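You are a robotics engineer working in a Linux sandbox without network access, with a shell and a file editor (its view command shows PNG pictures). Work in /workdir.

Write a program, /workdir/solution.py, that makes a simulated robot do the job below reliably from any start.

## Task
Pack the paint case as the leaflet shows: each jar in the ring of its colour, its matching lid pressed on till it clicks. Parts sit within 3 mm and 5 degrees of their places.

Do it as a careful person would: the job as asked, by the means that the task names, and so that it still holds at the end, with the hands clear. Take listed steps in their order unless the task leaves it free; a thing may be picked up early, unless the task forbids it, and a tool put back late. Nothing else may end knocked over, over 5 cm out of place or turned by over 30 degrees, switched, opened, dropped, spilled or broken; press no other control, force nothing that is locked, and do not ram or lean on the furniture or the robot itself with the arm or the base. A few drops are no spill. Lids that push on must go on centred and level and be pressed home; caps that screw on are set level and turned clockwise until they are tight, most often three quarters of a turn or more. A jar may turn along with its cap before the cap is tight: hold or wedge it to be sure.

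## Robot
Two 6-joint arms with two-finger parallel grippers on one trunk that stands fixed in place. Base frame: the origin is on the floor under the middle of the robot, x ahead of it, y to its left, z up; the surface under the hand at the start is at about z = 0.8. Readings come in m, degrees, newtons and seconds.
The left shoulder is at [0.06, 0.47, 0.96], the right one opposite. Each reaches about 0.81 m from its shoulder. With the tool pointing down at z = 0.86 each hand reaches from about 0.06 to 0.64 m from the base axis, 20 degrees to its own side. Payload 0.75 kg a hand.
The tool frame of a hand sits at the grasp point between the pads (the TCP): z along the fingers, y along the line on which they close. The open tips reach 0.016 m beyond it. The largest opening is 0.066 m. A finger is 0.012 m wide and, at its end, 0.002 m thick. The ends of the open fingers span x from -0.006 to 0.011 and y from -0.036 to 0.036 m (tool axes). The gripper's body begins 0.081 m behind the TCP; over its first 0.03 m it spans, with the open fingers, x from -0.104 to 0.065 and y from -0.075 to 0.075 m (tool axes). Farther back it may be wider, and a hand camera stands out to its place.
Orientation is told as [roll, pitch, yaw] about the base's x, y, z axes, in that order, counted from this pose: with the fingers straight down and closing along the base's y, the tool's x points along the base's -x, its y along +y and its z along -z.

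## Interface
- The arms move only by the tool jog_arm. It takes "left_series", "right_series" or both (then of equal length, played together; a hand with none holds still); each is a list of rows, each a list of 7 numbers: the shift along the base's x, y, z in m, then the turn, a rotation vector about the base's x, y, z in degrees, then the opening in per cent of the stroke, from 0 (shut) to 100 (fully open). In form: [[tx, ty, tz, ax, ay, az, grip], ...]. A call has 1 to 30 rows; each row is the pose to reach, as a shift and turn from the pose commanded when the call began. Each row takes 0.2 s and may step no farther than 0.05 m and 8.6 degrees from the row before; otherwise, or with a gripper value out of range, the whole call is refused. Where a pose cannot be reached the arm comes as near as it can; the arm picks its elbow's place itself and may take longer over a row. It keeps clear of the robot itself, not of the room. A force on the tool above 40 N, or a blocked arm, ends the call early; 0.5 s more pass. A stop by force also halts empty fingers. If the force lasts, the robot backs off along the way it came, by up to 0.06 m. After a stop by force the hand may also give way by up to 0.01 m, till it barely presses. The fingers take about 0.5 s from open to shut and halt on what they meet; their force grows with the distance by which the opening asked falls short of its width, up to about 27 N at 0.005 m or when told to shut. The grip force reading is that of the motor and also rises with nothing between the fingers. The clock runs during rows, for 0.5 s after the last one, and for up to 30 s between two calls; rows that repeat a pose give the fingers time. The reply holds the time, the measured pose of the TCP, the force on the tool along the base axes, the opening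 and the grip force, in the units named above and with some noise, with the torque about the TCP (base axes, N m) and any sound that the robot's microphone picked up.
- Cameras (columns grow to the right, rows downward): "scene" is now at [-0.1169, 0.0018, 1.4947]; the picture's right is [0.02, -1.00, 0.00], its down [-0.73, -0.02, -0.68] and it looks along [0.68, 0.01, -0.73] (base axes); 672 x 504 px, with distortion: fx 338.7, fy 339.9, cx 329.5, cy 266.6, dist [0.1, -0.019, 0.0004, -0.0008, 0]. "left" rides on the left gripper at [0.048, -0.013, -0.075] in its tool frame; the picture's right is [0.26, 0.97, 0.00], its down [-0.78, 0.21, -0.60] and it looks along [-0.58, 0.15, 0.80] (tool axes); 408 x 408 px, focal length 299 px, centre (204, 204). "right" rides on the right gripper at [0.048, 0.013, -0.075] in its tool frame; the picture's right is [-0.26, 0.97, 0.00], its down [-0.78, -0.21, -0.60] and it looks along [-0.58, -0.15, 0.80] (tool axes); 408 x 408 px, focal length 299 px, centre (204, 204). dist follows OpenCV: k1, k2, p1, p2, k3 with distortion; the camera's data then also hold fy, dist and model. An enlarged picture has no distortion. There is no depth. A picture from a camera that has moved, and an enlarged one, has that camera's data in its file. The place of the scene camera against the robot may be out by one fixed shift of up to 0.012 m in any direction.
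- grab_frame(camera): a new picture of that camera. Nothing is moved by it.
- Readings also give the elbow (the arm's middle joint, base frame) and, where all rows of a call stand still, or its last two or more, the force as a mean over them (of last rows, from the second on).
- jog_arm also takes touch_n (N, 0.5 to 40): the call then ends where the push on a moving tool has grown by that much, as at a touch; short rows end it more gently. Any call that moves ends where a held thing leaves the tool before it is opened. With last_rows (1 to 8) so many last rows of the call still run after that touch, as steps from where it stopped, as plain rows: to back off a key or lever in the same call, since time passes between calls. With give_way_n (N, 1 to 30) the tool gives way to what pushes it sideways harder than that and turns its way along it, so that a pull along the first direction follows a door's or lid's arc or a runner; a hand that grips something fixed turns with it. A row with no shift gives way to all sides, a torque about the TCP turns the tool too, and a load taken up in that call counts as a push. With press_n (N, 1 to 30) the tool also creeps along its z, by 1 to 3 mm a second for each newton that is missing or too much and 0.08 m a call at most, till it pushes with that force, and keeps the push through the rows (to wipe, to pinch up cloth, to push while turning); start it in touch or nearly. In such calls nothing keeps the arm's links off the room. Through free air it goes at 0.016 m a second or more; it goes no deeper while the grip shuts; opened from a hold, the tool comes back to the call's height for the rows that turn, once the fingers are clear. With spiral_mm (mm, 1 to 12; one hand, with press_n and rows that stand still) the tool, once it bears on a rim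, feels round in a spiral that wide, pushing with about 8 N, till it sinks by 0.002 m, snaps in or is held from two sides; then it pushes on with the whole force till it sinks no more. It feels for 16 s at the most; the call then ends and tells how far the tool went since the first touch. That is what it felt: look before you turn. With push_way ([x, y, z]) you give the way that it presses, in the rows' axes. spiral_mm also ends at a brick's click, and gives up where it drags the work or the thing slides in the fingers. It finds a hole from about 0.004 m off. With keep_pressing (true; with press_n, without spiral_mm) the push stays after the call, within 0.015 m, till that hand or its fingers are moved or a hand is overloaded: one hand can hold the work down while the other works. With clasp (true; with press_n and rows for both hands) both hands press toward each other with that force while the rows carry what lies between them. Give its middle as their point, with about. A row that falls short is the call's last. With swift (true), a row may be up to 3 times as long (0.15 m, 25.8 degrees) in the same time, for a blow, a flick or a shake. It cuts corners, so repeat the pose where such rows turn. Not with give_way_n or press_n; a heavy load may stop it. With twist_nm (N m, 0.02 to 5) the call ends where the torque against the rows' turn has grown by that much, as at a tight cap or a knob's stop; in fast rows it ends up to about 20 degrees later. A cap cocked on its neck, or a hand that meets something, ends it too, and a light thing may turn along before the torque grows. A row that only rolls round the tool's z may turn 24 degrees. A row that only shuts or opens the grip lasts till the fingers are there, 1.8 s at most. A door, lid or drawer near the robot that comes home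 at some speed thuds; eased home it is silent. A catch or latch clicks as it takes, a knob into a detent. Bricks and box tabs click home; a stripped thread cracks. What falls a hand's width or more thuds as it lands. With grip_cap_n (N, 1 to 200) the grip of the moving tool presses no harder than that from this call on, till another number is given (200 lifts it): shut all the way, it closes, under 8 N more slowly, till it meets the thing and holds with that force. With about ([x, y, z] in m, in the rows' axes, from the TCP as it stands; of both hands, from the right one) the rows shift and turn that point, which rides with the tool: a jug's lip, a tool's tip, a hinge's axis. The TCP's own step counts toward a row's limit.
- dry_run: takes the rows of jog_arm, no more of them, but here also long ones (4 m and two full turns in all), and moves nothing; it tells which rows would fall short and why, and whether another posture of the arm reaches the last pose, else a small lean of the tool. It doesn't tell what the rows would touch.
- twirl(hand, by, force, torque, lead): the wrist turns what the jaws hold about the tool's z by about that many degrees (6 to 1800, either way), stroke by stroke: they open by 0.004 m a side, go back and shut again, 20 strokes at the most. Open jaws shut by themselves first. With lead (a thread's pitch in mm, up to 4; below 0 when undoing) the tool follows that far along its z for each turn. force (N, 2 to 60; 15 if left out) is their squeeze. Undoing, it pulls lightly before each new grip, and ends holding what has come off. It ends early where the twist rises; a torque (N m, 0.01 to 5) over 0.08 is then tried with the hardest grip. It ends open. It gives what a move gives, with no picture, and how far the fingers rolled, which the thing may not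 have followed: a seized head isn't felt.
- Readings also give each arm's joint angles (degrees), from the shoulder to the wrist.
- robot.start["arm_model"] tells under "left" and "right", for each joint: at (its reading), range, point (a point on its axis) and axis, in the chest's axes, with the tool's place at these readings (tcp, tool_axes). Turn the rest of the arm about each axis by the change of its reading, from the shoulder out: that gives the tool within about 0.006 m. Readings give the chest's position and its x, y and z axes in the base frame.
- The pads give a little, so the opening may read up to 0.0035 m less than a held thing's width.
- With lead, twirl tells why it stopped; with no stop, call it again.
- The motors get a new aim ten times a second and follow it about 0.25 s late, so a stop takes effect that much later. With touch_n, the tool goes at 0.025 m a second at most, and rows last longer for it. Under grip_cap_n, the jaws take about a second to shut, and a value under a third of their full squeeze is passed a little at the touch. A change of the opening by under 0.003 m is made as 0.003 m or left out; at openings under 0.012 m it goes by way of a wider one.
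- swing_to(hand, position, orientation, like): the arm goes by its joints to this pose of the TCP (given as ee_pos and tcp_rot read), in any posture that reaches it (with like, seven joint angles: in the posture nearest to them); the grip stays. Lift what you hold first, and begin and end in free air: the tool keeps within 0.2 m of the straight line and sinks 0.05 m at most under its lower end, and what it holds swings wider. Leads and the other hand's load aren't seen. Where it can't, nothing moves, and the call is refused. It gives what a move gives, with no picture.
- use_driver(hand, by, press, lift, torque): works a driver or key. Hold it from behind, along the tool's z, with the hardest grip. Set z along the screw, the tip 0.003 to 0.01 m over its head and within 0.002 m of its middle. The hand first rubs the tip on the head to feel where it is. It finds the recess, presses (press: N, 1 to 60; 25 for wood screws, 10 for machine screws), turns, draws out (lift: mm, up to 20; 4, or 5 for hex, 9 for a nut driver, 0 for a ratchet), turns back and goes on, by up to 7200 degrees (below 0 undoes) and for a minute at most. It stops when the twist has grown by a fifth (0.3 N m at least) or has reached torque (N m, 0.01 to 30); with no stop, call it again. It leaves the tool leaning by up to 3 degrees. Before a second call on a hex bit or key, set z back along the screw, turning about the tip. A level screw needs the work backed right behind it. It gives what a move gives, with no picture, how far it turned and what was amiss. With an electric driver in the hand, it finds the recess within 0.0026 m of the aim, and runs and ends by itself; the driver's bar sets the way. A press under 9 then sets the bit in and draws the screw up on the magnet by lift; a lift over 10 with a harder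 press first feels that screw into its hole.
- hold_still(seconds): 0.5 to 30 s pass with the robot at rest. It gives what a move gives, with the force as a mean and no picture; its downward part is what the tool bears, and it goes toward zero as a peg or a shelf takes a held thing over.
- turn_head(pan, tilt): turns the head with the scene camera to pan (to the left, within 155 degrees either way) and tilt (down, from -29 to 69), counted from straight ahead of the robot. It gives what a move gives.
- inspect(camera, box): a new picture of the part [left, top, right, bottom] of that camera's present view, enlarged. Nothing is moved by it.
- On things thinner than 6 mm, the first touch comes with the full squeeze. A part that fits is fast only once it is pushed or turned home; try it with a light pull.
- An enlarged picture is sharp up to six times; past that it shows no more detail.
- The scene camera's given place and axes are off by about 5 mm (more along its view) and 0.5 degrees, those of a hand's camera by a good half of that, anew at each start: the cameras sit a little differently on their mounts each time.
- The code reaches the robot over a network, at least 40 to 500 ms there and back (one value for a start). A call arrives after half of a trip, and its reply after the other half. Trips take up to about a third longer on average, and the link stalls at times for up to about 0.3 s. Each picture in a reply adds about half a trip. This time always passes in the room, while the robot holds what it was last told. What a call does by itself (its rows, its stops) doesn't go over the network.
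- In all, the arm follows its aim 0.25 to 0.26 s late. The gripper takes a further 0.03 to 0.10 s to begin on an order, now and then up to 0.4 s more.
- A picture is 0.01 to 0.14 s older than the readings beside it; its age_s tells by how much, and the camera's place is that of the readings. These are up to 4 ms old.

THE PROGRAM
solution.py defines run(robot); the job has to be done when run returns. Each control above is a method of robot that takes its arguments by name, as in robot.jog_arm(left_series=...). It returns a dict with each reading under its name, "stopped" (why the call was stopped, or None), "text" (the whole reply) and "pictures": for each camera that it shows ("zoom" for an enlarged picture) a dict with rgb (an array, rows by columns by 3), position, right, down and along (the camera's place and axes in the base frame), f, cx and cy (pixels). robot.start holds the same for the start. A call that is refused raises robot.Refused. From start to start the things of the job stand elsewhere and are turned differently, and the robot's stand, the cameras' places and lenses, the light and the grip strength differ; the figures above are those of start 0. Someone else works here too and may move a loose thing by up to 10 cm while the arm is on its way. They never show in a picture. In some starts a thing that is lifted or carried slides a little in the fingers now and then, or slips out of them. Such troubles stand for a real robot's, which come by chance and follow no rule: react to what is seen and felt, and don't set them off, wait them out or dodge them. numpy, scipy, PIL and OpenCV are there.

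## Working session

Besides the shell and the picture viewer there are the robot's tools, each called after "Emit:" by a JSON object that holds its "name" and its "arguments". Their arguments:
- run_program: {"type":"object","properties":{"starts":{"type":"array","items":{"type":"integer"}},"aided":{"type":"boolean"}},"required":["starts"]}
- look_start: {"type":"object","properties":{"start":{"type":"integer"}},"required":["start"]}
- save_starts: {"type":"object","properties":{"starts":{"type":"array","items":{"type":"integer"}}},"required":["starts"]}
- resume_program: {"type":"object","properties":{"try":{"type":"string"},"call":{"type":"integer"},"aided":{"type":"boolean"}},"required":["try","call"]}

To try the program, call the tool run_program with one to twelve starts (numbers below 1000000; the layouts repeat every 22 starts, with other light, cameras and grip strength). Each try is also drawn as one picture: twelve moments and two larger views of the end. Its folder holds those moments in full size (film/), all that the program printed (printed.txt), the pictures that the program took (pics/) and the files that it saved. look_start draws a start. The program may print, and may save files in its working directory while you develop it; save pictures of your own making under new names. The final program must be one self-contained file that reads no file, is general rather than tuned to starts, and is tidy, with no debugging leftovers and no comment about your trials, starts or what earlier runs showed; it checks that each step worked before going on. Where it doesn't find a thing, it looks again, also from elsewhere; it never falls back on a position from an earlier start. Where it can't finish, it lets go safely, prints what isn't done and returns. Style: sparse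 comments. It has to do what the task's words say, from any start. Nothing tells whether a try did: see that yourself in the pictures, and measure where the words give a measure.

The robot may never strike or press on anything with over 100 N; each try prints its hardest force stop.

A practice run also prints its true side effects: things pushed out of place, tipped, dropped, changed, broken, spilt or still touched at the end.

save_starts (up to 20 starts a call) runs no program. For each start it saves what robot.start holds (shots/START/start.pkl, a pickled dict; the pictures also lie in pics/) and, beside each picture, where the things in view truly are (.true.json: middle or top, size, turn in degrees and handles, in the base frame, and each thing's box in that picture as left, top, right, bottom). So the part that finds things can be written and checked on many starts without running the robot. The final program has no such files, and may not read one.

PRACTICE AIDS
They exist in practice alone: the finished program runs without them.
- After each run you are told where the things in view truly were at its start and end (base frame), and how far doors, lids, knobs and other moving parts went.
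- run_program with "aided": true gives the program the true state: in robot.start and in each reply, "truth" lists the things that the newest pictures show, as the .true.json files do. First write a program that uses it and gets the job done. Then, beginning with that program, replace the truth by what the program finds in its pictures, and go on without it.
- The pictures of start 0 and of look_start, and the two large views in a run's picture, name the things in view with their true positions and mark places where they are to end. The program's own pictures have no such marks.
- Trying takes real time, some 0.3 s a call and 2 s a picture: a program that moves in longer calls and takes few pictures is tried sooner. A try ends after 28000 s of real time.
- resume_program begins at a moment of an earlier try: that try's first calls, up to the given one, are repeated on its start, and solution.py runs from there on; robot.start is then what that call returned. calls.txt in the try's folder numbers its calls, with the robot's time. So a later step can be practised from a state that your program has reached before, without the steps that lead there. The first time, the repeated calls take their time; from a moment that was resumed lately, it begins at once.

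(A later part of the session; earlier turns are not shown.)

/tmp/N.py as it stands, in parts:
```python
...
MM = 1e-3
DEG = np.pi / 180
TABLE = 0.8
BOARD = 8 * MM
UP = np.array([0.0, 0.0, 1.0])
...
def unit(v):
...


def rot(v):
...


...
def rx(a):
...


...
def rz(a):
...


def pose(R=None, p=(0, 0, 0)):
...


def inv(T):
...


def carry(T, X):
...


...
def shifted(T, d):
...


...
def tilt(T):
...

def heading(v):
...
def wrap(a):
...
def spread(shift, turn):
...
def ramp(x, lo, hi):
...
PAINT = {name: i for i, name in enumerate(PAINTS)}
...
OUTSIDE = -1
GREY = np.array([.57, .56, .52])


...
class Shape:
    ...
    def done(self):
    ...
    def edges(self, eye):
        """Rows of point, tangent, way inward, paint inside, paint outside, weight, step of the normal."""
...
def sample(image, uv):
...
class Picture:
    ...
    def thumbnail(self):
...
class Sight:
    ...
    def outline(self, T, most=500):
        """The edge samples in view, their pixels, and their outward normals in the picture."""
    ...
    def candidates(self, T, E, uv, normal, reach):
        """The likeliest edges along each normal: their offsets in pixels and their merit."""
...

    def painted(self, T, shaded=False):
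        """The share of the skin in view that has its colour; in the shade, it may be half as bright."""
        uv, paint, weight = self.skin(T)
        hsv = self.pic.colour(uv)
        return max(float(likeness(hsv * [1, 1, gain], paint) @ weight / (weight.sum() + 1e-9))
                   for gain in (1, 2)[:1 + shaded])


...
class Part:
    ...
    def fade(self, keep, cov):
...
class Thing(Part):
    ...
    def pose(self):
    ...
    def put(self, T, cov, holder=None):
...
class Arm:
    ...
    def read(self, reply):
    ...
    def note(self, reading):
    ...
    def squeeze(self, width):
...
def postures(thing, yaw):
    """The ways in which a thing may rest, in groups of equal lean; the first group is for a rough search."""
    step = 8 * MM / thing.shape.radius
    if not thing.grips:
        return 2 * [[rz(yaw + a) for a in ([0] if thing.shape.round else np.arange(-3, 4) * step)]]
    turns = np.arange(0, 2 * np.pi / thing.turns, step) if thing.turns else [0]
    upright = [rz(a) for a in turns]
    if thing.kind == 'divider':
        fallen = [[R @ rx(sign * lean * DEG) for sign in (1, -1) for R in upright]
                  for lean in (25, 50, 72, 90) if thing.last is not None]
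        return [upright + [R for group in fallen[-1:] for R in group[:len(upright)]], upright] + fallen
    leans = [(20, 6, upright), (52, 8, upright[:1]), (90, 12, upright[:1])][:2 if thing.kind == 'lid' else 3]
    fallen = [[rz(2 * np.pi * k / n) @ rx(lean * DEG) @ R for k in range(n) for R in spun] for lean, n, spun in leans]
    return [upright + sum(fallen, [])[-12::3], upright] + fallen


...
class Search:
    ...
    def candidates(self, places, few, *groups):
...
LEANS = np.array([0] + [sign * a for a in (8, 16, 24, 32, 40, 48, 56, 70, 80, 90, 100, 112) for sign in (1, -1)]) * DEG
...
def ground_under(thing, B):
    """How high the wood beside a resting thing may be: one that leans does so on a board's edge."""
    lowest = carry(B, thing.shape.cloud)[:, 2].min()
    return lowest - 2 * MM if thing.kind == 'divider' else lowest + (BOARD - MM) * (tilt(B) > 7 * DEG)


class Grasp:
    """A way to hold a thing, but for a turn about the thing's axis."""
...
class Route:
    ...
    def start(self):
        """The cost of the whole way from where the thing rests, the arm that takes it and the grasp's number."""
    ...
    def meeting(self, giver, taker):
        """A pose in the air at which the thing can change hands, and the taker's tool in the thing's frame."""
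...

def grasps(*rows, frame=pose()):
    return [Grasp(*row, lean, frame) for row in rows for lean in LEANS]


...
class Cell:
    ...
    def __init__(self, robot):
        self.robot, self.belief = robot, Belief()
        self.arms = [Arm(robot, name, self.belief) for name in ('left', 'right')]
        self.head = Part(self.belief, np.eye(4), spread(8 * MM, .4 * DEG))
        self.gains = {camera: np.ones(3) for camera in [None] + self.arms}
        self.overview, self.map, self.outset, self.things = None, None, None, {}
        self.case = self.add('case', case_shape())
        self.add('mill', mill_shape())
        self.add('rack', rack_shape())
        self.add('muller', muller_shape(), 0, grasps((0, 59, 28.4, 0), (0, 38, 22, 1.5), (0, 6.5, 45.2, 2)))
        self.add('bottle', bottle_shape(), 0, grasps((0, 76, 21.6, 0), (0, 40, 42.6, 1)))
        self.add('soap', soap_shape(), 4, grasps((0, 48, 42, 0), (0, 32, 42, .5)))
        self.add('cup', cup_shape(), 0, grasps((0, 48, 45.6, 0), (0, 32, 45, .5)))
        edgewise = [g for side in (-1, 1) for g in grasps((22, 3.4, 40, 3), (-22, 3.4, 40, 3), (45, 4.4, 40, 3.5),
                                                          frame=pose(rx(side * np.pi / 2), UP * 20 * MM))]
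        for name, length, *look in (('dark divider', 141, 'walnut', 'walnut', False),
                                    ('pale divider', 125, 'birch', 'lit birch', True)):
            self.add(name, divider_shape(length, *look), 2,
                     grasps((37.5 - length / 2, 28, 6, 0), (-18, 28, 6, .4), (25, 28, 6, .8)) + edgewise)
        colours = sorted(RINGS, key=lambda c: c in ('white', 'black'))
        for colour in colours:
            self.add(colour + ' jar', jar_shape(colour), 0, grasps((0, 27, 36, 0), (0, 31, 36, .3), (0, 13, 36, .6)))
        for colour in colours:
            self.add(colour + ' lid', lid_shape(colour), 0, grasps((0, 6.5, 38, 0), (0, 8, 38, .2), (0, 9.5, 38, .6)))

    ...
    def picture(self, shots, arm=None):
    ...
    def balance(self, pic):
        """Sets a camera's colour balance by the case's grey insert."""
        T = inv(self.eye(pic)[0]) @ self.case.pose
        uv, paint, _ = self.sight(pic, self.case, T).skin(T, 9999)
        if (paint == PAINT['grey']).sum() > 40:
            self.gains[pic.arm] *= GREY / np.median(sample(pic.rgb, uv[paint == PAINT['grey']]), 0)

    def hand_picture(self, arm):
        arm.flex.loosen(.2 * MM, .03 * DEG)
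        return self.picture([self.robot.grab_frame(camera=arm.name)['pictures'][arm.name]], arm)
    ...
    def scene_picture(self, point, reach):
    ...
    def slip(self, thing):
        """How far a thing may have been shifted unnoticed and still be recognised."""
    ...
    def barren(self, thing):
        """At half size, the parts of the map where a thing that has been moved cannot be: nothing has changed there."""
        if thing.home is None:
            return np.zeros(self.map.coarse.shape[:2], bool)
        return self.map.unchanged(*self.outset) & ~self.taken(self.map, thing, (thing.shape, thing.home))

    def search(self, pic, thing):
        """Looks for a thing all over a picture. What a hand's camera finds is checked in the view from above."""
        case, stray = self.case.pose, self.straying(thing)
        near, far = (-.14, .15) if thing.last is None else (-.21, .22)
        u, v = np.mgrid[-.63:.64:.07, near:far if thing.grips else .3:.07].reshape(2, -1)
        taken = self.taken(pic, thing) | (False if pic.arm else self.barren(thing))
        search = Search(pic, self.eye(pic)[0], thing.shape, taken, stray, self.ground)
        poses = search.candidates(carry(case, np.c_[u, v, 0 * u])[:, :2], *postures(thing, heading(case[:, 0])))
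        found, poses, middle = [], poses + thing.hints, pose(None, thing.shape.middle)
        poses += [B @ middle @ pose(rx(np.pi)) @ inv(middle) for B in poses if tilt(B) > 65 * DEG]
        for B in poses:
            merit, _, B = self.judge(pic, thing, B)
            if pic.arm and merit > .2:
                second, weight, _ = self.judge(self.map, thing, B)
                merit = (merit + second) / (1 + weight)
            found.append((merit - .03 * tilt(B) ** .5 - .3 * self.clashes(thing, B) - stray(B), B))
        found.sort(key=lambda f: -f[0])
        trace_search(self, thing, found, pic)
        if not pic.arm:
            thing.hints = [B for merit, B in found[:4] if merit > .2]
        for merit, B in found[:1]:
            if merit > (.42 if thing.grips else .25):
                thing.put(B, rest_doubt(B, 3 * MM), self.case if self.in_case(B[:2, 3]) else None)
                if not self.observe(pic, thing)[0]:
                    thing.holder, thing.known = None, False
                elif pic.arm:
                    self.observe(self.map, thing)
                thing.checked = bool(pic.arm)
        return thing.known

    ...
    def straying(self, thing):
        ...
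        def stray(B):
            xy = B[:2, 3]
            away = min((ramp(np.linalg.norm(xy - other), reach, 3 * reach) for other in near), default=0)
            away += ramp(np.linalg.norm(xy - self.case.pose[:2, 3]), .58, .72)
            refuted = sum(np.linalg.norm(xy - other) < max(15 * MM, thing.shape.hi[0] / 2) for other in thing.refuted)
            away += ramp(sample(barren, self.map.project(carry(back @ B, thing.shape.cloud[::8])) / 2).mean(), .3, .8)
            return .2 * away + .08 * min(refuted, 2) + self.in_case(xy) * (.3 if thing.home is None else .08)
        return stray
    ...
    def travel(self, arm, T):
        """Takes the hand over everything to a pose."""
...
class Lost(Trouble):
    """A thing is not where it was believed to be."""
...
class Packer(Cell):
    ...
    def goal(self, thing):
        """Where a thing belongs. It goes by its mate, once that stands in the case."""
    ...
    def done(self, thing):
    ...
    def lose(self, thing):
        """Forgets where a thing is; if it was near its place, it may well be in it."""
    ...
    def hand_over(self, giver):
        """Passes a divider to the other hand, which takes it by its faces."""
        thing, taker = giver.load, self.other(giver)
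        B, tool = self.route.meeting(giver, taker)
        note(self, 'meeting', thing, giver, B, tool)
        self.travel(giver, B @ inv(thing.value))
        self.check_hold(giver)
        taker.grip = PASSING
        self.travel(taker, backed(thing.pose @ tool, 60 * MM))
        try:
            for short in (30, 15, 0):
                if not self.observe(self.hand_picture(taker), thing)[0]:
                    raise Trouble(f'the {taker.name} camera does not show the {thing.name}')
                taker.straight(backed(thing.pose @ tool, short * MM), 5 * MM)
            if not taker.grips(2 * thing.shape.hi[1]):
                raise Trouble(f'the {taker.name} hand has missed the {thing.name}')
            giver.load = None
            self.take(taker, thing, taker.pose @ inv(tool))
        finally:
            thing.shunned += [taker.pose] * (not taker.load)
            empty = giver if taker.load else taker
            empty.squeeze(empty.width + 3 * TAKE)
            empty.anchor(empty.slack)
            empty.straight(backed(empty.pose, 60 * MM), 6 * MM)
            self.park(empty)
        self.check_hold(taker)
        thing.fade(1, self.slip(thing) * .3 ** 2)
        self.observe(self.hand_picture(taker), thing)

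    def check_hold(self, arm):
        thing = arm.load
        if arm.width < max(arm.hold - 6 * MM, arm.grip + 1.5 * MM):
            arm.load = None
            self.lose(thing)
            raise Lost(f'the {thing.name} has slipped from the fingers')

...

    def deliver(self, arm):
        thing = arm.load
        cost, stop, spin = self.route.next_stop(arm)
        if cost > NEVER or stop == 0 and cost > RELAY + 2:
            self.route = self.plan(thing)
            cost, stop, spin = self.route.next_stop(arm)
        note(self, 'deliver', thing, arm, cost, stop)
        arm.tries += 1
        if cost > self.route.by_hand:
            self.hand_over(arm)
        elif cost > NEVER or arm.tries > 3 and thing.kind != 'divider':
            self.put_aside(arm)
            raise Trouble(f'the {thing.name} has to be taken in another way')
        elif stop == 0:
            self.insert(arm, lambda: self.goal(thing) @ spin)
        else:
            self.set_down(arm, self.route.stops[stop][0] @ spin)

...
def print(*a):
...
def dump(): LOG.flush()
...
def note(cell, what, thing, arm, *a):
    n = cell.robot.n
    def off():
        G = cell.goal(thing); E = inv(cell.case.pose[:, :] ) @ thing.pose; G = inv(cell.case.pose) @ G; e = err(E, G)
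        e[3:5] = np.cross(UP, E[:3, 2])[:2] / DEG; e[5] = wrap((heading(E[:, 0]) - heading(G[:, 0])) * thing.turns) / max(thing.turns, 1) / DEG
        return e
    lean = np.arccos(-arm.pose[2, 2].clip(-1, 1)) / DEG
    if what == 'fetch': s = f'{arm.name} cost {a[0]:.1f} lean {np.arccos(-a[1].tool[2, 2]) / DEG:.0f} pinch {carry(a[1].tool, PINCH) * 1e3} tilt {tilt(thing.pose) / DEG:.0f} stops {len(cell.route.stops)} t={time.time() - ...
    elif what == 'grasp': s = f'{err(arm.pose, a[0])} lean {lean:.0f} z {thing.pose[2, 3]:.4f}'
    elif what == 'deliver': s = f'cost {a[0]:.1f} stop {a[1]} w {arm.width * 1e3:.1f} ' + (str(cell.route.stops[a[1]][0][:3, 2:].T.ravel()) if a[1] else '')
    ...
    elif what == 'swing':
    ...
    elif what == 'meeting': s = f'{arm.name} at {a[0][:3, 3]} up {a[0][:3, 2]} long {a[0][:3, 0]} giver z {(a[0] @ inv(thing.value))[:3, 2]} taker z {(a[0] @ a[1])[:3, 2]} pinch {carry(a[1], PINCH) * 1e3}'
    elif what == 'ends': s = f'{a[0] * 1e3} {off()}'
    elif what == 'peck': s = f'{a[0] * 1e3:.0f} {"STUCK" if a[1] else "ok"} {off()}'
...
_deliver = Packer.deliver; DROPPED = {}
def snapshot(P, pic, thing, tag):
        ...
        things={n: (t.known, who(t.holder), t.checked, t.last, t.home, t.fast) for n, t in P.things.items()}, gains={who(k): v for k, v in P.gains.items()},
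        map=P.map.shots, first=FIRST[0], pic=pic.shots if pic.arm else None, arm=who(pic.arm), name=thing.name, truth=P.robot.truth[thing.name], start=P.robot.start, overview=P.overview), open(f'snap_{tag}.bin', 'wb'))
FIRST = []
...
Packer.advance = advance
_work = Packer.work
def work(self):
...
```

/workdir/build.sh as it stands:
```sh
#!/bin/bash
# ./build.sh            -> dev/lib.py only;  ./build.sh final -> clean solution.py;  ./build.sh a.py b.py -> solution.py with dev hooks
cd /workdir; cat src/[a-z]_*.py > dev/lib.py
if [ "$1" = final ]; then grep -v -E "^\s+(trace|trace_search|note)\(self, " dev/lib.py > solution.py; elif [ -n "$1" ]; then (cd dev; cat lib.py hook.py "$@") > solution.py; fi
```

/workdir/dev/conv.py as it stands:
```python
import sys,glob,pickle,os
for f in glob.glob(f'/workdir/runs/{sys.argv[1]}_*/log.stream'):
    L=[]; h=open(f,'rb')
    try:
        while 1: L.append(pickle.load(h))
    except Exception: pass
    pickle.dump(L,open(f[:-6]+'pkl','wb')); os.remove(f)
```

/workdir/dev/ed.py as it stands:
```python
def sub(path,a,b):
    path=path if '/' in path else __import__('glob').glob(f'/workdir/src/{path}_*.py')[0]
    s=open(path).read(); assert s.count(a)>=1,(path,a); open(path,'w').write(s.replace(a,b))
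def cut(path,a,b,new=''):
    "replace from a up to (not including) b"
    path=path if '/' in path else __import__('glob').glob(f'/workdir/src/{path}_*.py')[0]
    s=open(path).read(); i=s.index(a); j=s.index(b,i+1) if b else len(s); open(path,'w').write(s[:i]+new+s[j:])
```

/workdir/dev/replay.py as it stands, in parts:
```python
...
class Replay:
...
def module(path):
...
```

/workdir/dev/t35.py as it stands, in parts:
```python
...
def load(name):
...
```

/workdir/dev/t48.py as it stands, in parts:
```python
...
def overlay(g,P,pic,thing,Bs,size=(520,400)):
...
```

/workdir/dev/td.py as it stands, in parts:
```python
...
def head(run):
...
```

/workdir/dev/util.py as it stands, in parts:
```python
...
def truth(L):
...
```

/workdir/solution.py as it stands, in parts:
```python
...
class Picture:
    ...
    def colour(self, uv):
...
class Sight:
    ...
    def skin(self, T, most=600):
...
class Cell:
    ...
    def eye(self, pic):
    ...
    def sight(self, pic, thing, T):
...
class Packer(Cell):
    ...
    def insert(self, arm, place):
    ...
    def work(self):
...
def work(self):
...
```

```bash
cd /workdir; python3 dev/conv.py 038; cut -c1-200 runs/038_start2009/log.txt | sed -n 5,26p; for s in 2003 2008; do echo == $s; cut -c1-190 runs/038_start$s/log.txt | sed -n '/DROPPED/,$p'; done
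```

```text
  search l black lid [(0.68, 19, (265, 429)), (0.68, 19, (265, 429)), (0.68, 19, (264, 429))]
[33] fetch pale divider right cost 0.1 lean 0 pinch [-25.   0.  28.] tilt 0 stops 1 t=354 clock=102
   [36] right pale divider share 0.42 paint 0.19 d [1.2  4.61 4.88] [ 0.23  0.13 -0.03] mah 2.3 LOST [53.65 57.03 62.4   0.22  0.24  0.26  0.46  0.59  0.65]
the pale divider is not where it was
  search s pale divider [(0.75, 52, (446, -232)), (0.58, 100, (400, -179)), (0.58, 99, (397, -179))]
  search r pale divider [(0.53, 51, (447, -232)), (0.53, 50, (446, -232)), (0.36, 61, (499, -230))]
[48] fetch pale divider right cost 26.5 lean 0 pinch [25.  0. 28.] tilt 51 stops 1 t=421 clock=142
the right arm was stopped: stopped in row 4 (right hand): the force on the tool passed its limit at 50 N (the readings are from after the stop); the commanded pose is now the measured one
[53] fetch pale divider right cost 27.0 lean 90 pinch [22.   3.4 20. ] tilt 54 stops 1 t=437 clock=165
   [57] right pale divider share 0.08 paint 0.16 d [ 0.94  1.61 -1.34] [-0.35  0.1  -0.57] mah 1.2 LOST [38.62 40.54 52.57  0.25  0.63  0.7   0.14  0.19  0.31]
the pale divider is not where it was
  search s pale divider [(0.74, 52, (446, -232)), (0.6, 52, (448, -217)), (0.58, 99, (399, -179))]
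  search r pale divider [(0.51, 102, (490, -205)), (0.51, 50, (448, -233)), (0.51, 50, (447, -233))]
   [69] scene pale divider share 0.46 paint 0.43 d [-1.48  1.46  0.82] [ 8.4  -2.18 -1.09] mah 1.5 LOST [29.3  30.08 31.51  0.45  0.47  0.47  0.39  0.44  0.48]
[69] fetch pale divider right cost 13.1 lean 90 pinch [22.  -3.4 20. ] tilt 102 stops 1 t=514 clock=215
   [71] right pale divider share 0.38 paint 0.96 d [ 0.35  3.07 -1.53] [-2.43  8.59 -3.37] mah 1.7 LOST [39.29 41.23 43.39  0.25  0.31  0.34  0.3   0.35  0.4 ]
the pale divider is not where it was
  search s pale divider [(0.65, 52, (448, -217)), (0.53, 99, (425, -180)), (0.53, 99, (399, -179))]
  search r pale divider [(0.45, 45, (448, -218)), (0.42, 51, (450, -218)), (0.41, 42, (492, -218))]
   [83] right pale divider share 0.39 paint 0.73 d [ 0.32  2.56 -0.01] [ 3.74 -0.43 -0.16] mah 0.8 LOST [50.4  52.51 54.45  0.24  0.26  0.28  0.33  0.36  0.38]
  search r pale divider [(0.51, 91, (396, -177)), (0.51, 91, (396, -177)), (0.46, 92, (413, -177))]
[85] fetch pale divider right cost 12.3 lean 90 pinch [22.  -3.4 20. ] tilt 92 stops 1 t=592 clock=270
== 2003
DROPPED pale divider [0.469, -0.189, 0.819] -92.0 116 [0.808, 0.831]
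TRUE merit 1.48 tilt 123
[56] fetch pale divider right cost 26.9 lean 90 pinch [-22.    3.4  20. ] tilt 123 stops 1 t=399 clock=150
the pale divider has to be taken in another way
[59] fetch pale divider right cost 1009.9 lean 56 pinch [-25.   0.  28.] tilt 121 stops 1 t=407 clock=162
the pale divider is out of reach
  search s pale divider [(0.68, 73, (497, -195)), (0.65, 74, (502, -197)), (0.63, 107, (459, -193))]
  search r pale divider [(0.67, 77, (499, -196)), (0.67, 76, (499, -196)), (0.67, 74, (493, -193))]
[70] fetch pale divider right cost 24.1 lean 90 pinch [45.  -4.4 20. ] tilt 73 stops 1 t=462 clock=189
  [77] grasp pale divider [ 3.7  -2.29  1.27 -0.01  0.07 -0.37] lean 25 z 0.8147
  [80] deliver pale divider cost 1008.2 stop 0 w 39.0 
  [80] meeting pale divider right at [ 0.4  -0.05  0.99] up [0.36 0.64 0.68] long [ 0.93 -0.25 -0.26] giver z [ 0.25  0.65 -0.72] taker z [ 0.05 -0.68 -0.73] pinch [-25.   0.  28.]
  [93] deliver pale divider cost 0.3 stop 0 w 4.8 
  [100] ready pale divider [ 0.06 -0.41 28.86  0.27  0.2   0.14] lean 23
  [101] peck pale divider 26 ok [ 0.65 -0.01 23.74 -0.1  -0.13 -0.02]
  [103] ends pale divider [-3.23  0.46] [ 1.23  0.01 24.62  0.02 -1.69 -0.15]
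  [108] ready pale divider [ 0.71  0.32 28.75  0.02  0.14  0.32] lean 21
  [109] peck pale divider 26 ok [ 1.62  0.59 24.5  -0.07 -0.18  0.29]
  [111] ends pale divider [-1.01  0.83] [ 2.01  0.52 25.91  0.02 -0.84  0.24]
  [116] ready pale divider [-0.39  0.   25.64 -0.16  0.37 -0.17] lean 20
  [117] peck pale divider 26 ok [-0.65 -0.55 19.61 -0.07  0.16  0.09]
  [119] ends pale divider [-6.25 -6.48] [-0.64 -0.57 19.64  0.01  0.1   0.06]
  [123] sunk pale divider [-0.35 -0.36  0.16  0.19 -0.33  0.28] true@123 [-0.74 -0.57 -0.  ] tilt 180
  [126] placed pale divider [-0.76 -0.08  0.27  0.33  0.29  0.56] true@126 [-0.74 -0.57 -0.  ] tilt 180
ENOUGH
Not done: dark divider
END calls 127 t=585 clock=307 260396
== 2008
DROPPED pale divider [0.377, -0.228, 0.818] -89.0 112 [0.808, 0.829]
TRUE merit 1.45 tilt 115
[59] fetch pale divider right cost 1008.6 lean 0 pinch [-25.   0.  28.] tilt 118 stops 1 t=396 clock=151
the pale divider is out of reach
  search s pale divider [(0.68, 118, (413, -231)), (0.67, 65, (374, -230)), (0.64, 65, (371, -229))]
  search r pale divider [(0.76, 113, (405, -226)), (0.75, 54, (373, -226)), (0.74, 112, (406, -226))]
[70] fetch pale divider right cost 40.0 lean 90 pinch [45.  -4.4 20. ] tilt 115 stops 1 t=443 clock=174
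the pale divider has to be taken in another way
[75] fetch pale divider right cost 41.6 lean 90 pinch [45.  -4.4 20. ] tilt 114 stops 1 t=458 clock=194
  [82] grasp pale divider [-0.56  0.79  0.24 -0.13  0.04  0.11] lean 23 z 0.8253
the fingers found no pale divider
   [94] scene bottle share 0.11 paint 0.32 d [-0.3   0.84 -1.  ] [ 0.07 -0.16 -0.  ] mah 1.6 LOST [24.62 29.85 36.38  0.32  0.47  0.74  0.37  0.44  0.59]
  search s bottle [(0.64, 1, (345, -223)), (0.51, 18, (367, -233)), (0.51, 18, (365, -232))]
  search s pale divider [(0.59, 66, (370, -218)), (0.58, 67, (370, -218)), (0.58, 67, (369, -218))]
  search r pale divider [(0.65, 66, (370, -216)), (0.65, 66, (370, -216)), (0.65, 66, (370, -216))]
[96] fetch pale divider right cost 23.3 lean 90 pinch [45.   4.4 20. ] tilt 67 stops 1 t=526 clock=235
  [103] grasp pale divider [ 0.31  0.95  1.32  0.04 -0.16  0.4 ] lean 21 z 0.8089
  [106] deliver pale divider cost 1008.6 stop 0 w 39.2 
  [106] meeting pale divider right at [ 0.32 -0.05  0.99] up [-0.71 -0.18  0.68] long [-0.   -0.97 -0.26] giver z [-0.71  0.17 -0.68] taker z [ 0.65 -0.23 -0.73] pinch [-25.   0.  28.]
  [120] deliver pale divider cost 0.3 stop 0 w 4.8 
  [127] ready pale divider [-0.14 -1.09 27.86 -0.06  0.06  0.02] lean 23
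  [128] peck pale divider 26 ok [-0.27 -0.18 22.08 -0.13  0.26 -0.11]
  [130] ends pale divider [-3.17 -3.51] [-0.21  0.18 22.66 -0.07  0.16 -0.09]
  [134] sunk pale divider [ 0.47  0.64  0.5   0.2  -0.15  0.17] true@134 [ 1.  1. -0.] tilt 180
  [137] placed pale divider [0.2  0.36 0.43 0.2  0.41 0.19] true@137 [ 1. -0. -0.] tilt 180
ENOUGH
Not done: dark divider
END calls 138 t=613 clock=326 258352
```

```bash
cd /workdir; cut -c1-200 runs/038_start2009/log.txt | sed -n 1,5p; python3 - <<'E'
import pickle,cv2,numpy as np
rows=[]
for run in ('037_start2009','038_start2009'):
    L=pickle.load(open(f'/workdir/runs/{run}/log.pkl','rb'))
    ims=[]
    for i in range(15,39):
        p=L[i][2].get('pictures',{}).get('right')
        if p is not None:
            im=p['rgb'][...,::-1].copy(); cv2.putText(im,f'{run[:3]} {i}',(4,16),0,.55,(0,255,255),1); ims.append(im)
    print(len(ims)); ims=(ims+[ims[0]*0]*5)[:5]; rows.append(np.hstack(ims))
cv2.imwrite('/tmp/m.jpg',np.vstack(rows),[1,92])
E
```

```text
  search r muller [(0.75, 19, (385, -392)), (0.75, 19, (385, -392)), (0.75, 19, (385, -392))]
  search l green jar [(0.63, 91, (494, 275)), (0.63, 91, (494, 275)), (0.63, 90, (493, 275))]
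  search l white jar [(0.65, 0, (375, 433)), (0.65, 0, (375, 433)), (0.58, 14, (385, 440))]
  search l white lid [(0.7, 18, (269, 540)), (0.7, 18, (269, 539)), (0.7, 17, (269, 540))]
  search l black lid [(0.68, 19, (265, 429)), (0.68, 19, (265, 429)), (0.68, 19, (264, 429))]
5
4
```

View /tmp/m.jpg

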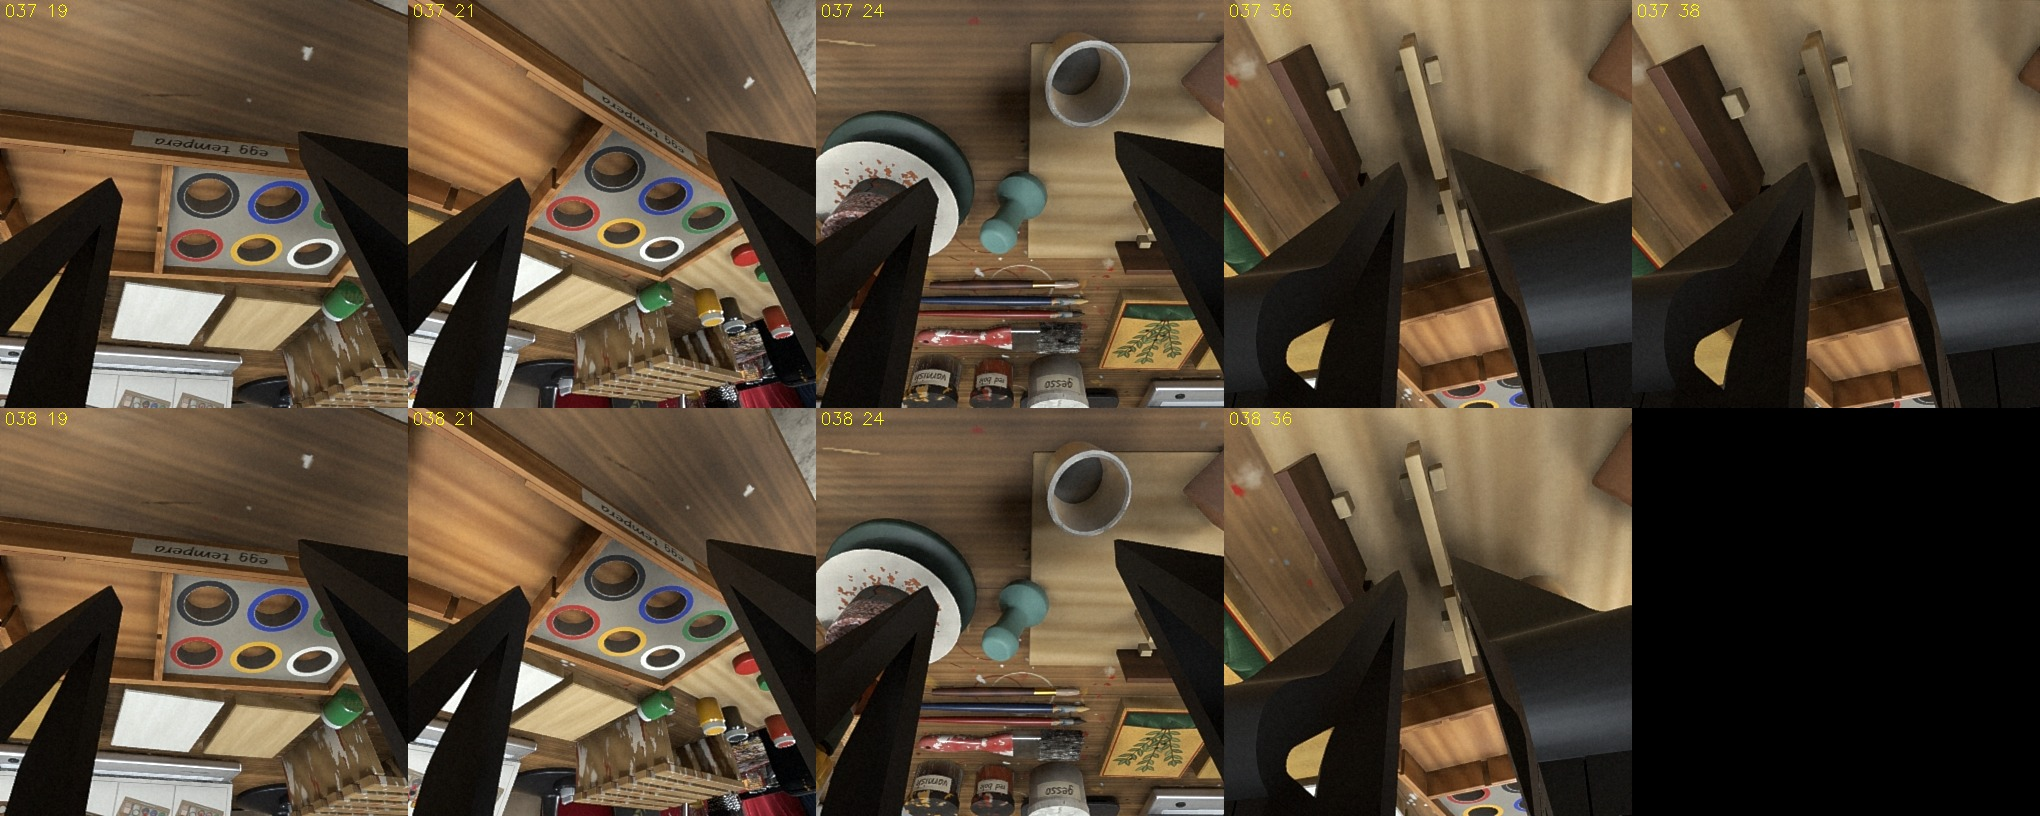

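```bash
cd /workdir; cat > dev/t52.py <<'E'
import sys,os,pickle,numpy as np,glob
sys.path.insert(0,'/workdir/dev')
from replay import Replay,module
class Stop(BaseException): pass
np.set_printoptions(precision=2,suppress=True,linewidth=200)
for run in sys.argv[1:]:
    os.chdir('/tmp/rp'); g=module(f'/workdir/runs/{run}/solution.py'); g['print']=lambda *a:None
    R=g['Logged'](Replay(run)); P=g['Packer'](R); obs=P.observe; out=[]
    def observe(pic,*things):
        v=obs(pic,*things)
        if pic.arm and things[0] is P.case and pic.arm.name=='right' or not pic.arm and things[0] is P.case and not out:
            T=g['inv'](P.eye(pic)[0])@P.case.pose; uv,paint,_=P.sight(pic,P.case,T).skin(T,9999); row=[]
            for c in ('grey','white'):
                m=np.median(g['sample'](pic.rgb,uv[paint==g['PAINT'][c]]),0)/P.gains[pic.arm] if (paint==g['PAINT'][c]).sum()>5 else np.ones(3); row+=[m[0]/m[1],m[2]/m[1]]
            out.append(('h' if pic.arm else 's',np.array(row)))
        if pic.arm and things[0].name=='pale divider':
            t=things[0]; T=g['inv'](P.eye(pic)[0])@t.pose; s=P.sight(pic,t,T); uv,paint,_=s.skin(T)
            k=paint==g['PAINT']['lit birch']
            print(run,v[0],'gain',P.gains[pic.arm]/P.gains[pic.arm][1],'top',np.median(pic.colour(uv[k]),0),*[f'{a}{b}' for a,b in out],flush=True); raise Stop
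        return v
    P.observe=observe
    try: P.work()
    except (Stop,SystemExit): pass
E
cd dev; (python3 t52.py 038_start2009 038_start2002 038_start2003 038_start2004 038_start2005 034_start550 034_start551 > /tmp/a.txt 2>&1 & python3 t52.py 037_start2009 038_start2006 038_start2007 038_start2008 034_start556 034_start557 034_start558 > /tmp/b.txt 2>&1; wait); cat /tmp/a.txt /tmp/b.txt | cut -c1-220
```

```text
038_start2009 False gain [0.89 1.   1.04] top [58.45  0.23  0.58] s[1.03 0.89 1.   0.98] h[1.08 0.91 0.98 0.98] h[1.15 0.89 0.99 0.98]
038_start2002 True gain [0.95 1.   1.07] top [46.46  0.22  0.73] s[1.05 0.88 1.01 0.98] h[1.05 0.89 0.98 0.97] h[1.07 0.87 0.99 0.97]
038_start2003 True gain [1.   1.   1.05] top [43.7   0.29  0.58] s[1.02 0.88 1.   1.  ] h[1.   0.88 0.95 0.98] h[1.02 0.88 0.96 0.98]
038_start2004 True gain [0.98 1.   1.07] top [39.41  0.34  0.75] s[1.05 0.87 1.02 0.98] h[1.04 0.84 0.99 0.94] h[1.04 0.87 0.99 0.93]
038_start2005 True gain [1.01 1.   0.99] top [47.18  0.28  0.58] s[0.99 0.92 0.98 1.  ] h[0.96 0.94 0.93 1.01] h[1.   0.94 0.96 1.  ]
034_start550 True gain [0.85 1.   1.16] top [52.35  0.21  0.93] s[1.05 0.82 1.01 0.96] h[1.17 0.78 1.07 0.89] h[1.19 0.8  1.07 0.88]
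034_start551 True gain [0.85 1.   1.11] top [49.63  0.25  0.56] s[0.98 0.91 0.98 1.  ] h[1.15 0.83 1.07 0.93] h[1.2  0.84 1.08 0.94]
037_start2009 True gain [0.91 1.   1.05] top [52.66  0.25  0.61] s[1.03 0.89 1.   0.99] h[1.09 0.91 0.98 0.98] h[1.12 0.89 0.99 0.98]
038_start2006 True gain [1.01 1.   1.04] top [37.49  0.34  0.57] s[1.02 0.9  0.99 1.  ] h[1.05 0.88 0.98 0.98] h[1.01 0.9  0.98 0.98]
038_start2007 True gain [0.98 1.   0.97] top [49.19  0.27  0.81] s[0.98 0.95 0.96 1.02] h[1.01 0.92 0.95 1.02] h[1.04 0.96 0.95 1.01]
038_start2008 True gain [1.01 1.   1.  ] top [41.72  0.33  0.76] s[1.   0.9  0.98 0.99] h[1.03 0.91 0.96 1.  ] h[1.01 0.93 0.97 0.99]
034_start556 True gain [1.04 1.   1.03] top [38.18  0.32  0.76] s[1.02 0.88 1.   1.  ] h[1.   0.91 0.95 0.99] h[0.97 0.9  0.95 0.98]
034_start557 True gain [0.97 1.   1.03] top [43.41  0.3   0.61] s[1.03 0.89 1.04 0.98] h[1.08 0.9  0.97 0.98] h[1.05 0.9  0.97 0.99]
034_start558 True gain [1.   1.   1.06] top [37.99  0.35  0.75] s[1.03 0.89 1.   0.97] h[1.09 0.82 1.   0.95] h[1.02 0.87 1.   0.94]
```

```bash
cd /workdir; cat > /tmp/e6.py <<'E'
import sys
sys.path.insert(0,'/workdir/dev')
from ed import sub
sub('b',"GREY = np.array([.57, .56, .52])\n","NEUTRALS = {'grey': np.array([.57, .56, .52]), 'white': np.array([.99, 1, 1.025])}\n")
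sub('i','''        """Sets a camera's colour balance by the case's grey insert."""''','''        """Sets a camera's colour balance by the case's grey insert and its white ring."""''')
sub('i','''        if (paint == PAINT['grey']).sum() > 40:
            self.gains[pic.arm] *= GREY / np.median(sample(pic.rgb, uv[paint == PAINT['grey']]), 0)
''','''        if (paint == PAINT['grey']).sum() > 40:
            gains = [colour / np.median(sample(pic.rgb, uv[paint == PAINT[name]]), 0)
                     for name, colour in NEUTRALS.items() if (paint == PAINT[name]).sum() > 8]
            self.gains[pic.arm] *= gains[0][1] * np.mean([gain / gain[1] for gain in gains], 0)
''')
sub('g','''        fallen = [[R @ rx(sign * lean * DEG) for sign in (1, -1) for R in upright]
                  for lean in (25, 50, 72, 90) if thing.last is not None]
        return [upright + [R for group in fallen[-1:] for R in group[:len(upright)]], upright] + fallen
''','''        if thing.home is None:
            return [upright, upright]
        fallen = [[rz(a) @ rx(lean * DEG) for a in np.arange(0, 2 * np.pi, step / 2)] for lean in (20, 40, 66, 90)]
        return [upright + fallen[-1][:len(fallen[-1]) // 2:2], upright] + fallen
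''')
sub('i','''            return .2 * away + .08 * min(refuted, 2)''','''            if thing.kind == 'divider':  # seen edge-on, it is like any strip
                away += ramp(abs(unit(carry(inv(B), self.head.value[:3, 3]))[1]), .35, .1) * (tilt(B) > 15 * DEG)
            return .2 * away + .08 * min(refuted, 2)''')
sub('i','''def grasps(*rows, frame=pose()):
    return [Grasp(*row, lean, frame) for row in rows for lean in LEANS]
''','''def grasps(*rows):
    return [Grasp(*row, lean, pose()) for row in rows for lean in LEANS]


def edgewise_grasps():
    """Ways to take a fallen divider across its width, with the jaws in its plane or somewhat askew."""
    rolls = [(0, 3.4, 3.6), (0, -1, 3), (16, -2.2, 3.4), (-16, -2.2, 3.4)]
    return [Grasp(along, height, 40, penalty + abs(along) / 100, lean, pose(rx((side + roll) * DEG), UP * 20 * MM))
            for side in (-90, 90) for roll, height, penalty in rolls for along in (-22, 22, 45) for lean in LEANS[:9]]


def overturned(shape, B):
    middle = pose(None, shape.middle)
    return B @ middle @ pose(rx(np.pi)) @ inv(middle)
''')
sub('i','''        edgewise = [g for side in (-1, 1) for g in grasps((22, 3.4, 40, 3), (-22, 3.4, 40, 3), (45, 4.4, 40, 3.5),
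                                                          frame=pose(rx(side * np.pi / 2), UP * 20 * MM))]
''','')
sub('i',"(25, 28, 6, .8)) + edgewise)","(25, 28, 6, .8)) + edgewise_grasps())")
sub('i','''        found, poses, middle = [], poses + thing.hints, pose(None, thing.shape.middle)
        poses += [B @ middle @ pose(rx(np.pi)) @ inv(middle) for B in poses if tilt(B) > 65 * DEG]
''','''        found, poses = [], poses + thing.hints
        poses += [overturned(thing.shape, B) for B in poses if tilt(B) > 55 * DEG]
''')
sub('h','''    return lowest - 2 * MM if thing.kind == 'divider' else lowest + (BOARD - MM) * (tilt(B) > 7 * DEG)
''','''    if thing.kind == 'divider':
        return min(lowest, TABLE + BOARD) - 2 * MM
    return lowest + (BOARD - MM) * (tilt(B) > 7 * DEG)
''')
sub('j','''        B, tool = self.route.meeting(giver, taker)
        note(self, 'meeting', thing, giver, B, tool)
        self.travel(giver, B @ inv(thing.value))
        self.check_hold(giver)
''','''        for first in (True, False):
            B, tool = self.route.meeting(giver, taker)
            note(self, 'meeting', thing, giver, B, tool)
            self.travel(giver, B @ inv(thing.value))
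            self.check_hold(giver)
            if not first or self.check_notch(giver):
                break
''')
sub('j','''    def check_hold(self, arm):
''','''    def check_notch(self, arm):
        """Tells if the held divider's notch is where it is believed to be; if not, puts the belief right."""
        thing, lead = arm.load, 0
        for pic in self.hand_picture(arm), self.scene_picture(carry(thing.pose, thing.shape.middle), .09):
            thing.fade(1, self.slip(thing) * .3 ** 2)
            self.observe(pic, thing)
            T = inv(self.eye(pic)[0]) @ thing.pose
            sight = self.sight(pic, thing, T)
            lead += sight.notched(T) - sight.notched(overturned(thing.shape, T))
            note(self, 'notch', thing, arm, lead)
        if lead < 0:
            thing.put(overturned(thing.shape, thing.pose), spread(1 * MM, 1.2 * DEG), arm)
        return lead >= 0

    def check_hold(self, arm):
''')
sub('d','''    def painted(self, T, shaded=False):
''','''    def notched(self, T):
        """How much of a divider's notch shows as edges."""
        E, uv, normal = self.outline(T, 9999)
        notch = (abs(E[:, 0]) < 4 * MM) & (abs(E[:, 5]) > .9)
        if not notch.any():
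            return 0.0
        return self.candidates(T, E[notch], uv[notch], normal[notch], 2)[1].max(1) @ E[notch, 11]

    def painted(self, T, shaded=False):
''')
E
python3 /tmp/e6.py; python3 - <<'E'
s=open('/workdir/dev/hook.py').read()
s=s.replace("    elif what == 'ends':","    elif what == 'notch': s = f'lead {a[0]:.1f}'\n    elif what == 'ends':")
open('/workdir/dev/hook.py','w').write(s)
s=open('/workdir/dev/flat2.py').read()
a=s.index('def deliver(self, arm):'); b=s.index('_work = Packer.work')
s=s[:a]+'''RNG = []
def deliver(self, arm):
    thing = arm.load
    if not RNG: RNG.append(np.random.default_rng(SEED + int(abs(self.robot.start['left_ee_pos'][0]) * 1e4) + int(self.robot.truth['case']['centre'][0] * 1e3))); RNG.append('dark divider' if RNG[0].random() < DARK else 'pale divider')
    rng, victim = RNG
    if thing.name == victim and not DROPPED:
        DROPPED[0] = self.robot.n
        way = (self.goal(thing) - thing.pose)[:3, 3] * [1, 1, 0]
        T = shifted(arm.pose, way * rng.uniform(0, .3) + [rng.uniform(-.012, .012), 0, rng.uniform(0.0, .05)])
        T[:3, :3] = rot(rng.normal(0, 4, 3) * DEG) @ rot(thing.pose[:3, 0] * rng.choice([-1, 1]) * rng.uniform(6, 14) * DEG) @ T[:3, :3]
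        self.travel(arm, T); arm.squeeze(.03); self.robot.hold_still(seconds=1)
        arm.load = None; self.lose(thing)
        raise Lost('dropped')
    _deliver(self, arm)
Packer.deliver = deliver
_search = Packer.search
def search(self, pic, thing):
    if DROPPED and thing.name == RNG[1]:
        t = self.robot.truth[thing.name]; print(' TRUE', thing.name, t['centre'], t['yaw'], t['tilt'], t['foot_top_z'], t['call'])
        snapshot(self, pic, thing, self.robot.n)
    r = _search(self, pic, thing)
    if DROPPED and r: print(' GOT', carry(thing.pose, thing.shape.middle) * 1e3, round(heading(thing.pose[:, 0]) / DEG), round(tilt(thing.pose) / DEG))
    return r
Packer.search = search
_adv = Packer.advance
def advance(self, thing):
    if self.robot.n > (DROPPED[0] + 120 if DROPPED else 130) or DROPPED and thing.name != RNG[1]: raise Enough
    _adv(self, thing)
Packer.advance = advance
SEED, DARK = 0, .35
'''+s[b:]
s=s.replace("name=thing.name,","name=thing.name, hints=thing.hints, refuted=thing.refuted,")
open('/workdir/dev/flat3.py','w').write(s)
E
./build.sh flat3.py; cp solution.py /tmp/N.py; cd dev; (for s in 2003 2002; do python3 t49.py 037_start$s; done > /tmp/a.txt 2>&1 &  for s in 2006 2009; do python3 t49.py 037_start$s; done > /tmp/b.txt 2>&1; wait); cat /tmp/a.txt /tmp/b.txt | cut -c1-300
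```

```text
DIVERGED at 43 inspect
DIVERGED at 42 grab_frame
DIVERGED at 40 inspect
DIVERGED at 33 jog_arm
```

```bash
cd /workdir; mkdir -p /tmp/snaps; cat > dev/t50.py <<'E'
"""snapshots of the searches in the 037 runs, while the divider lies as it fell"""
import sys,os,pickle,numpy as np
sys.path.insert(0,'/workdir/dev')
from replay import Replay,module
class Stop(BaseException): pass
for run in sys.argv[1:]:
    os.chdir('/tmp/rp'); g=module(f'/workdir/runs/{run}/solution.py'); g['print']=lambda *a:None
    R=g['Logged'](Replay(run)); P=g['Packer'](R); se=P.search; first=[]; who=lambda h:None if h is None else h.name; done=[]
    def search(pic,thing):
        if not first: first.append(P.map.shots)
        if thing.handled:
            pickle.dump(dict(P=P.belief.P,values=[p.value for p in P.belief.parts],arms=[(a.q,a.width) for a in P.arms],
              things={n:(t.known,who(t.holder),t.checked,t.last,P.origin if t is thing else None,t.fast) for n,t in P.things.items()},gains={who(k):v for k,v in P.gains.items()},
              map=P.map.shots,first=first[0],pic=pic.shots if pic.arm else None,arm=who(pic.arm),name=thing.name,truth=R.truth[thing.name],start=R.start,overview=P.overview),open(f'/tmp/snaps/{run}_{len(done)}.bin','wb'))
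            done.append(1)
            if len(done)>1: raise Stop
        return se(pic,thing)
    P.search=search
    try: P.work()
    except Stop: pass
E
cat > dev/t51.py <<'E'
import sys,os,pickle,numpy as np,time,cv2
sys.path.insert(0,'/workdir/dev')
from replay import module
from t48 import overlay
os.chdir('/tmp/rp'); g=module('/tmp/N.py'); globals().update({k:g[k] for k in 'pose rz rx DEG tilt carry inv heading wrap'.split()})
np.set_printoptions(precision=0,suppress=True)
def load(f):
    S=pickle.load(open(f,'rb'))
    class R: start=S['start']; Refused=KeyError; n=100; truth={}
    P=g['Packer'](R); P.belief.P=S['P'].copy()
    for p,v in zip(P.belief.parts,S['values']): p.value=v
    for a,(q,w) in zip(P.arms,S['arms']): a.q,a.width=q,w
    by={a.name:a for a in P.arms}; by.update(P.things); by[None]=None
    for n,(known,h,checked,last,home,fast) in S['things'].items():
        t=P.things[n]; t.known,t.holder,t.checked,t.last,t.home,t.fast=known,by[h],checked,last,home,fast
    for k,v in S['gains'].items(): P.gains[by[k]]=v
    P.overview=S['overview']; P.outset=P.picture(S['first']).thumbnail(); P.map=P.picture(S['map'])
    thing=P.things[S['name']]; thing.known,thing.holder,thing.hints,thing.refuted=False,None,S.get('hints',[]),S.get('refuted',[])
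    return P,(P.picture(S['pic'],by[S['arm']]) if S['pic'] else P.map),thing,S['truth']
if __name__=='__main__':
    ims=[]; g['print']=lambda *a:None; ts=g['trace_search']; got=[]
    g['trace_search']=lambda c,t,found,pic:got.append(found); hints=[]
    for f in sys.argv[2:]:
        P,pic,thing,t=load(f)
        if pic.arm and hints: thing.hints=hints
        t0=time.time(); P.search(pic,thing); found=got[-1]
        if not pic.arm: hints=thing.hints
        def show(B): return f"{(carry(B,thing.shape.middle)-t['centre'])*1e3} y{wrap(2*(heading(B[:,0])-t['yaw']*DEG))/2/DEG:.0f} t{tilt(B)/DEG:.0f}"
        print(f.split('/')[-2][4:]+f.split('/')[-1],thing.name[:4],'h' if pic.arm else 's','tilt',t['tilt'],f'{time.time()-t0:.0f}s','->',show(thing.pose) if thing.known else None,'|',*[f'{m:.2f} {show(B)};' for m,B in found[:3]],flush=True)
        if found: ims+=overlay(g,P,pic,thing,[thing.pose if thing.known else found[0][1]],(400,320))
    while len(ims)%5: ims.append(ims[0]*0)
    cv2.imwrite(sys.argv[1],np.vstack([np.hstack(ims[i:i+5]) for i in range(0,len(ims),5)]))
E
cd dev; (python3 t50.py 037_start2003 037_start2002 & python3 t50.py 037_start2006 037_start2009; wait); ls /tmp/snaps ../runs/038*/snap*; (python3 t51.py /tmp/m1.jpg /tmp/snaps/*.bin > /tmp/a.txt 2>&1 & python3 t51.py /tmp/m2.jpg /workdir/runs/038*/snap*.bin > /tmp/b.txt 2>&1; wait); cat /tmp/a.txt /tmp/b.txt | cut -c1-220
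```

```text
../runs/038_start2002/snap_0.bin
../runs/038_start2002/snap_1.bin
../runs/038_start2002/snap_2.bin
../runs/038_start2002/snap_3.bin
../runs/038_start2003/snap_0.bin
../runs/038_start2003/snap_1.bin
../runs/038_start2003/snap_2.bin
../runs/038_start2003/snap_3.bin
../runs/038_start2008/snap_0.bin
../runs/038_start2008/snap_1.bin
../runs/038_start2008/snap_2.bin
../runs/038_start2008/snap_3.bin

/tmp/snaps:
037_start2002_0.bin
037_start2002_1.bin
037_start2003_0.bin
037_start2003_1.bin
037_start2006_0.bin
037_start2006_1.bin
037_start2009_0.bin
037_start2009_1.bin
s037_start2002_0.bin pale s tilt 116 9s -> [ 2. -3. -6.] y0 t115 | 0.67 [ 2. -3. -6.] y0 t115; 0.67 [ 2. -3. -6.] y0 t115; 0.57 [ 16.  -6. -17.] y-3 t105;
s037_start2002_1.bin pale h tilt 116 12s -> [-0. -2. -3.] y1 t65 | 0.54 [ 0.  2. -5.] y2 t62; 0.54 [ 0.  1. -5.] y2 t62; 0.54 [ 0.  1. -5.] y2 t62;
s037_start2003_0.bin pale s tilt 34 14s -> [  9.  -7. -11.] y-6 t70 | 0.71 [ 10.  -7. -11.] y-5 t69; 0.70 [  9.  -7. -11.] y-5 t71; 0.70 [ 11.  -7. -13.] y-5 t71;
s037_start2003_1.bin pale h tilt 34 12s -> [ 3. -4.  1.] y-1 t40 | 0.79 [ 4. -3.  1.] y-3 t45; 0.75 [ 4. -3.  2.] y-2 t40; 0.75 [ 4. -3.  1.] y-1 t41;
s037_start2006_0.bin pale s tilt 113 10s -> [ 5. -0. -6.] y-1 t114 | 0.70 [ 5. -0. -5.] y-1 t114; 0.60 [ 5. -0. -5.] y-1 t66; 0.60 [ 2.  2. -2.] y1 t53;
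s037_start2006_1.bin pale h tilt 113 12s -> [  9.  10. -16.] y1 t128 | 0.65 [ 9.  8. -8.] y1 t120; 0.65 [ 9.  8. -8.] y1 t120; 0.54 [ 4. -1. -0.] y-0 t67;
s037_start2009_0.bin pale s tilt 90 13s -> [ 6. -6. -3.] y-0 t90 | 0.76 [ 6. -6. -3.] y-0 t90; 0.76 [ 5. -6. -2.] y-0 t90; 0.75 [ 9. -7. -7.] y-1 t89;
s037_start2009_1.bin pale h tilt 90 11s -> None | 0.53 [ 6. -1. -2.] y-0 t91; 0.52 [ 6. -0. -2.] y-0 t92; 0.52 [ 4. -2.  1.] y-0 t91;
start2002snap_0.bin pale s tilt 0 10s -> [ 1. -3. -4.] y-0 t0 | 0.82 [ 1. -3. -4.] y-0 t0; 0.81 [-3. -2.  0.] y1 t1; 0.70 [11. -8. -8.] y-4 t17;
start2002snap_1.bin pale h tilt 0 9s -> [-1. -2. -2.] y0 t0 | 0.81 [-1. -2. -2.] y-0 t0; 0.81 [-1. -2. -2.] y-0 t0; 0.81 [-1. -2. -1.] y0 t0;
start2002snap_2.bin pale h tilt 0 11s -> [ 0. -2. -1.] y-0 t7 | 0.81 [ 1.  0. -3.] y0 t8; 0.81 [-2. -2. -0.] y-0 t1; 0.81 [-2. -3.  0.] y-0 t1;
start2002snap_3.bin pale h tilt 0 11s -> [-1. -2. -1.] y-0 t0 | 0.85 [-1. -2. -2.] y-0 t0; 0.85 [-1. -2. -2.] y-0 t1; 0.84 [-3. -2. -0.] y0 t1;
start2003snap_0.bin pale s tilt 116 13s -> [ 9. -5. -3.] y-1 t107 | 0.72 [ 9. -5. -3.] y-1 t107; 0.72 [ 9. -5. -4.] y-1 t107; 0.70 [14. -6. -9.] y-2 t107;
start2003snap_1.bin pale h tilt 116 12s -> [ 5. -3.  1.] y-4 t107 | 0.70 [ 7. -2. -2.] y-3 t106; 0.70 [ 7. -2. -2.] y-3 t106; 0.70 [ 6. -2. -1.] y-3 t107;
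start2003snap_2.bin pale h tilt 116 14s -> [13. -6. -2.] y-3 t91 | 0.59 [ 8. -3. -5.] y-2 t82; 0.58 [ 8. -4. -4.] y-2 t84; 0.58 [ 8. -4. -4.] y-2 t84;
start2003snap_3.bin pale h tilt 116 12s -> [10. -5. -3.] y-2 t105 | 0.72 [11. -3. -9.] y-1 t102; 0.70 [ 7. -3. -3.] y-2 t106; 0.70 [ 7. -3. -3.] y-2 t106;
start2008snap_0.bin pale s tilt 112 13s -> [ 18.  -3. -10.] y-2 t121 | 0.75 [15. -2. -6.] y-0 t117; 0.74 [14. -2. -5.] y-0 t116; 0.69 [15. -2. -6.] y-0 t62;
start2008snap_1.bin pale h tilt 112 9s -> [9. 1. 1.] y1 t114 | 0.72 [10.  5.  2.] y0 t114; 0.72 [10.  5.  2.] y0 t113; 0.70 [16.  4. -5.] y-5 t120;
start2008snap_2.bin pale h tilt 112 11s -> [10.  1.  1.] y-1 t114 | 0.78 [11.  3.  2.] y-0 t114; 0.78 [11.  3.  2.] y-0 t114; 0.78 [11.  3.  2.] y-0 t114;
start2008snap_3.bin pale h tilt 112 9s -> [11.  0. -1.] y-1 t118 | 0.80 [11.  3. -1.] y-1 t114; 0.80 [11.  3. -0.] y-1 t114; 0.80 [10.  3. -0.] y-0 t114;
```

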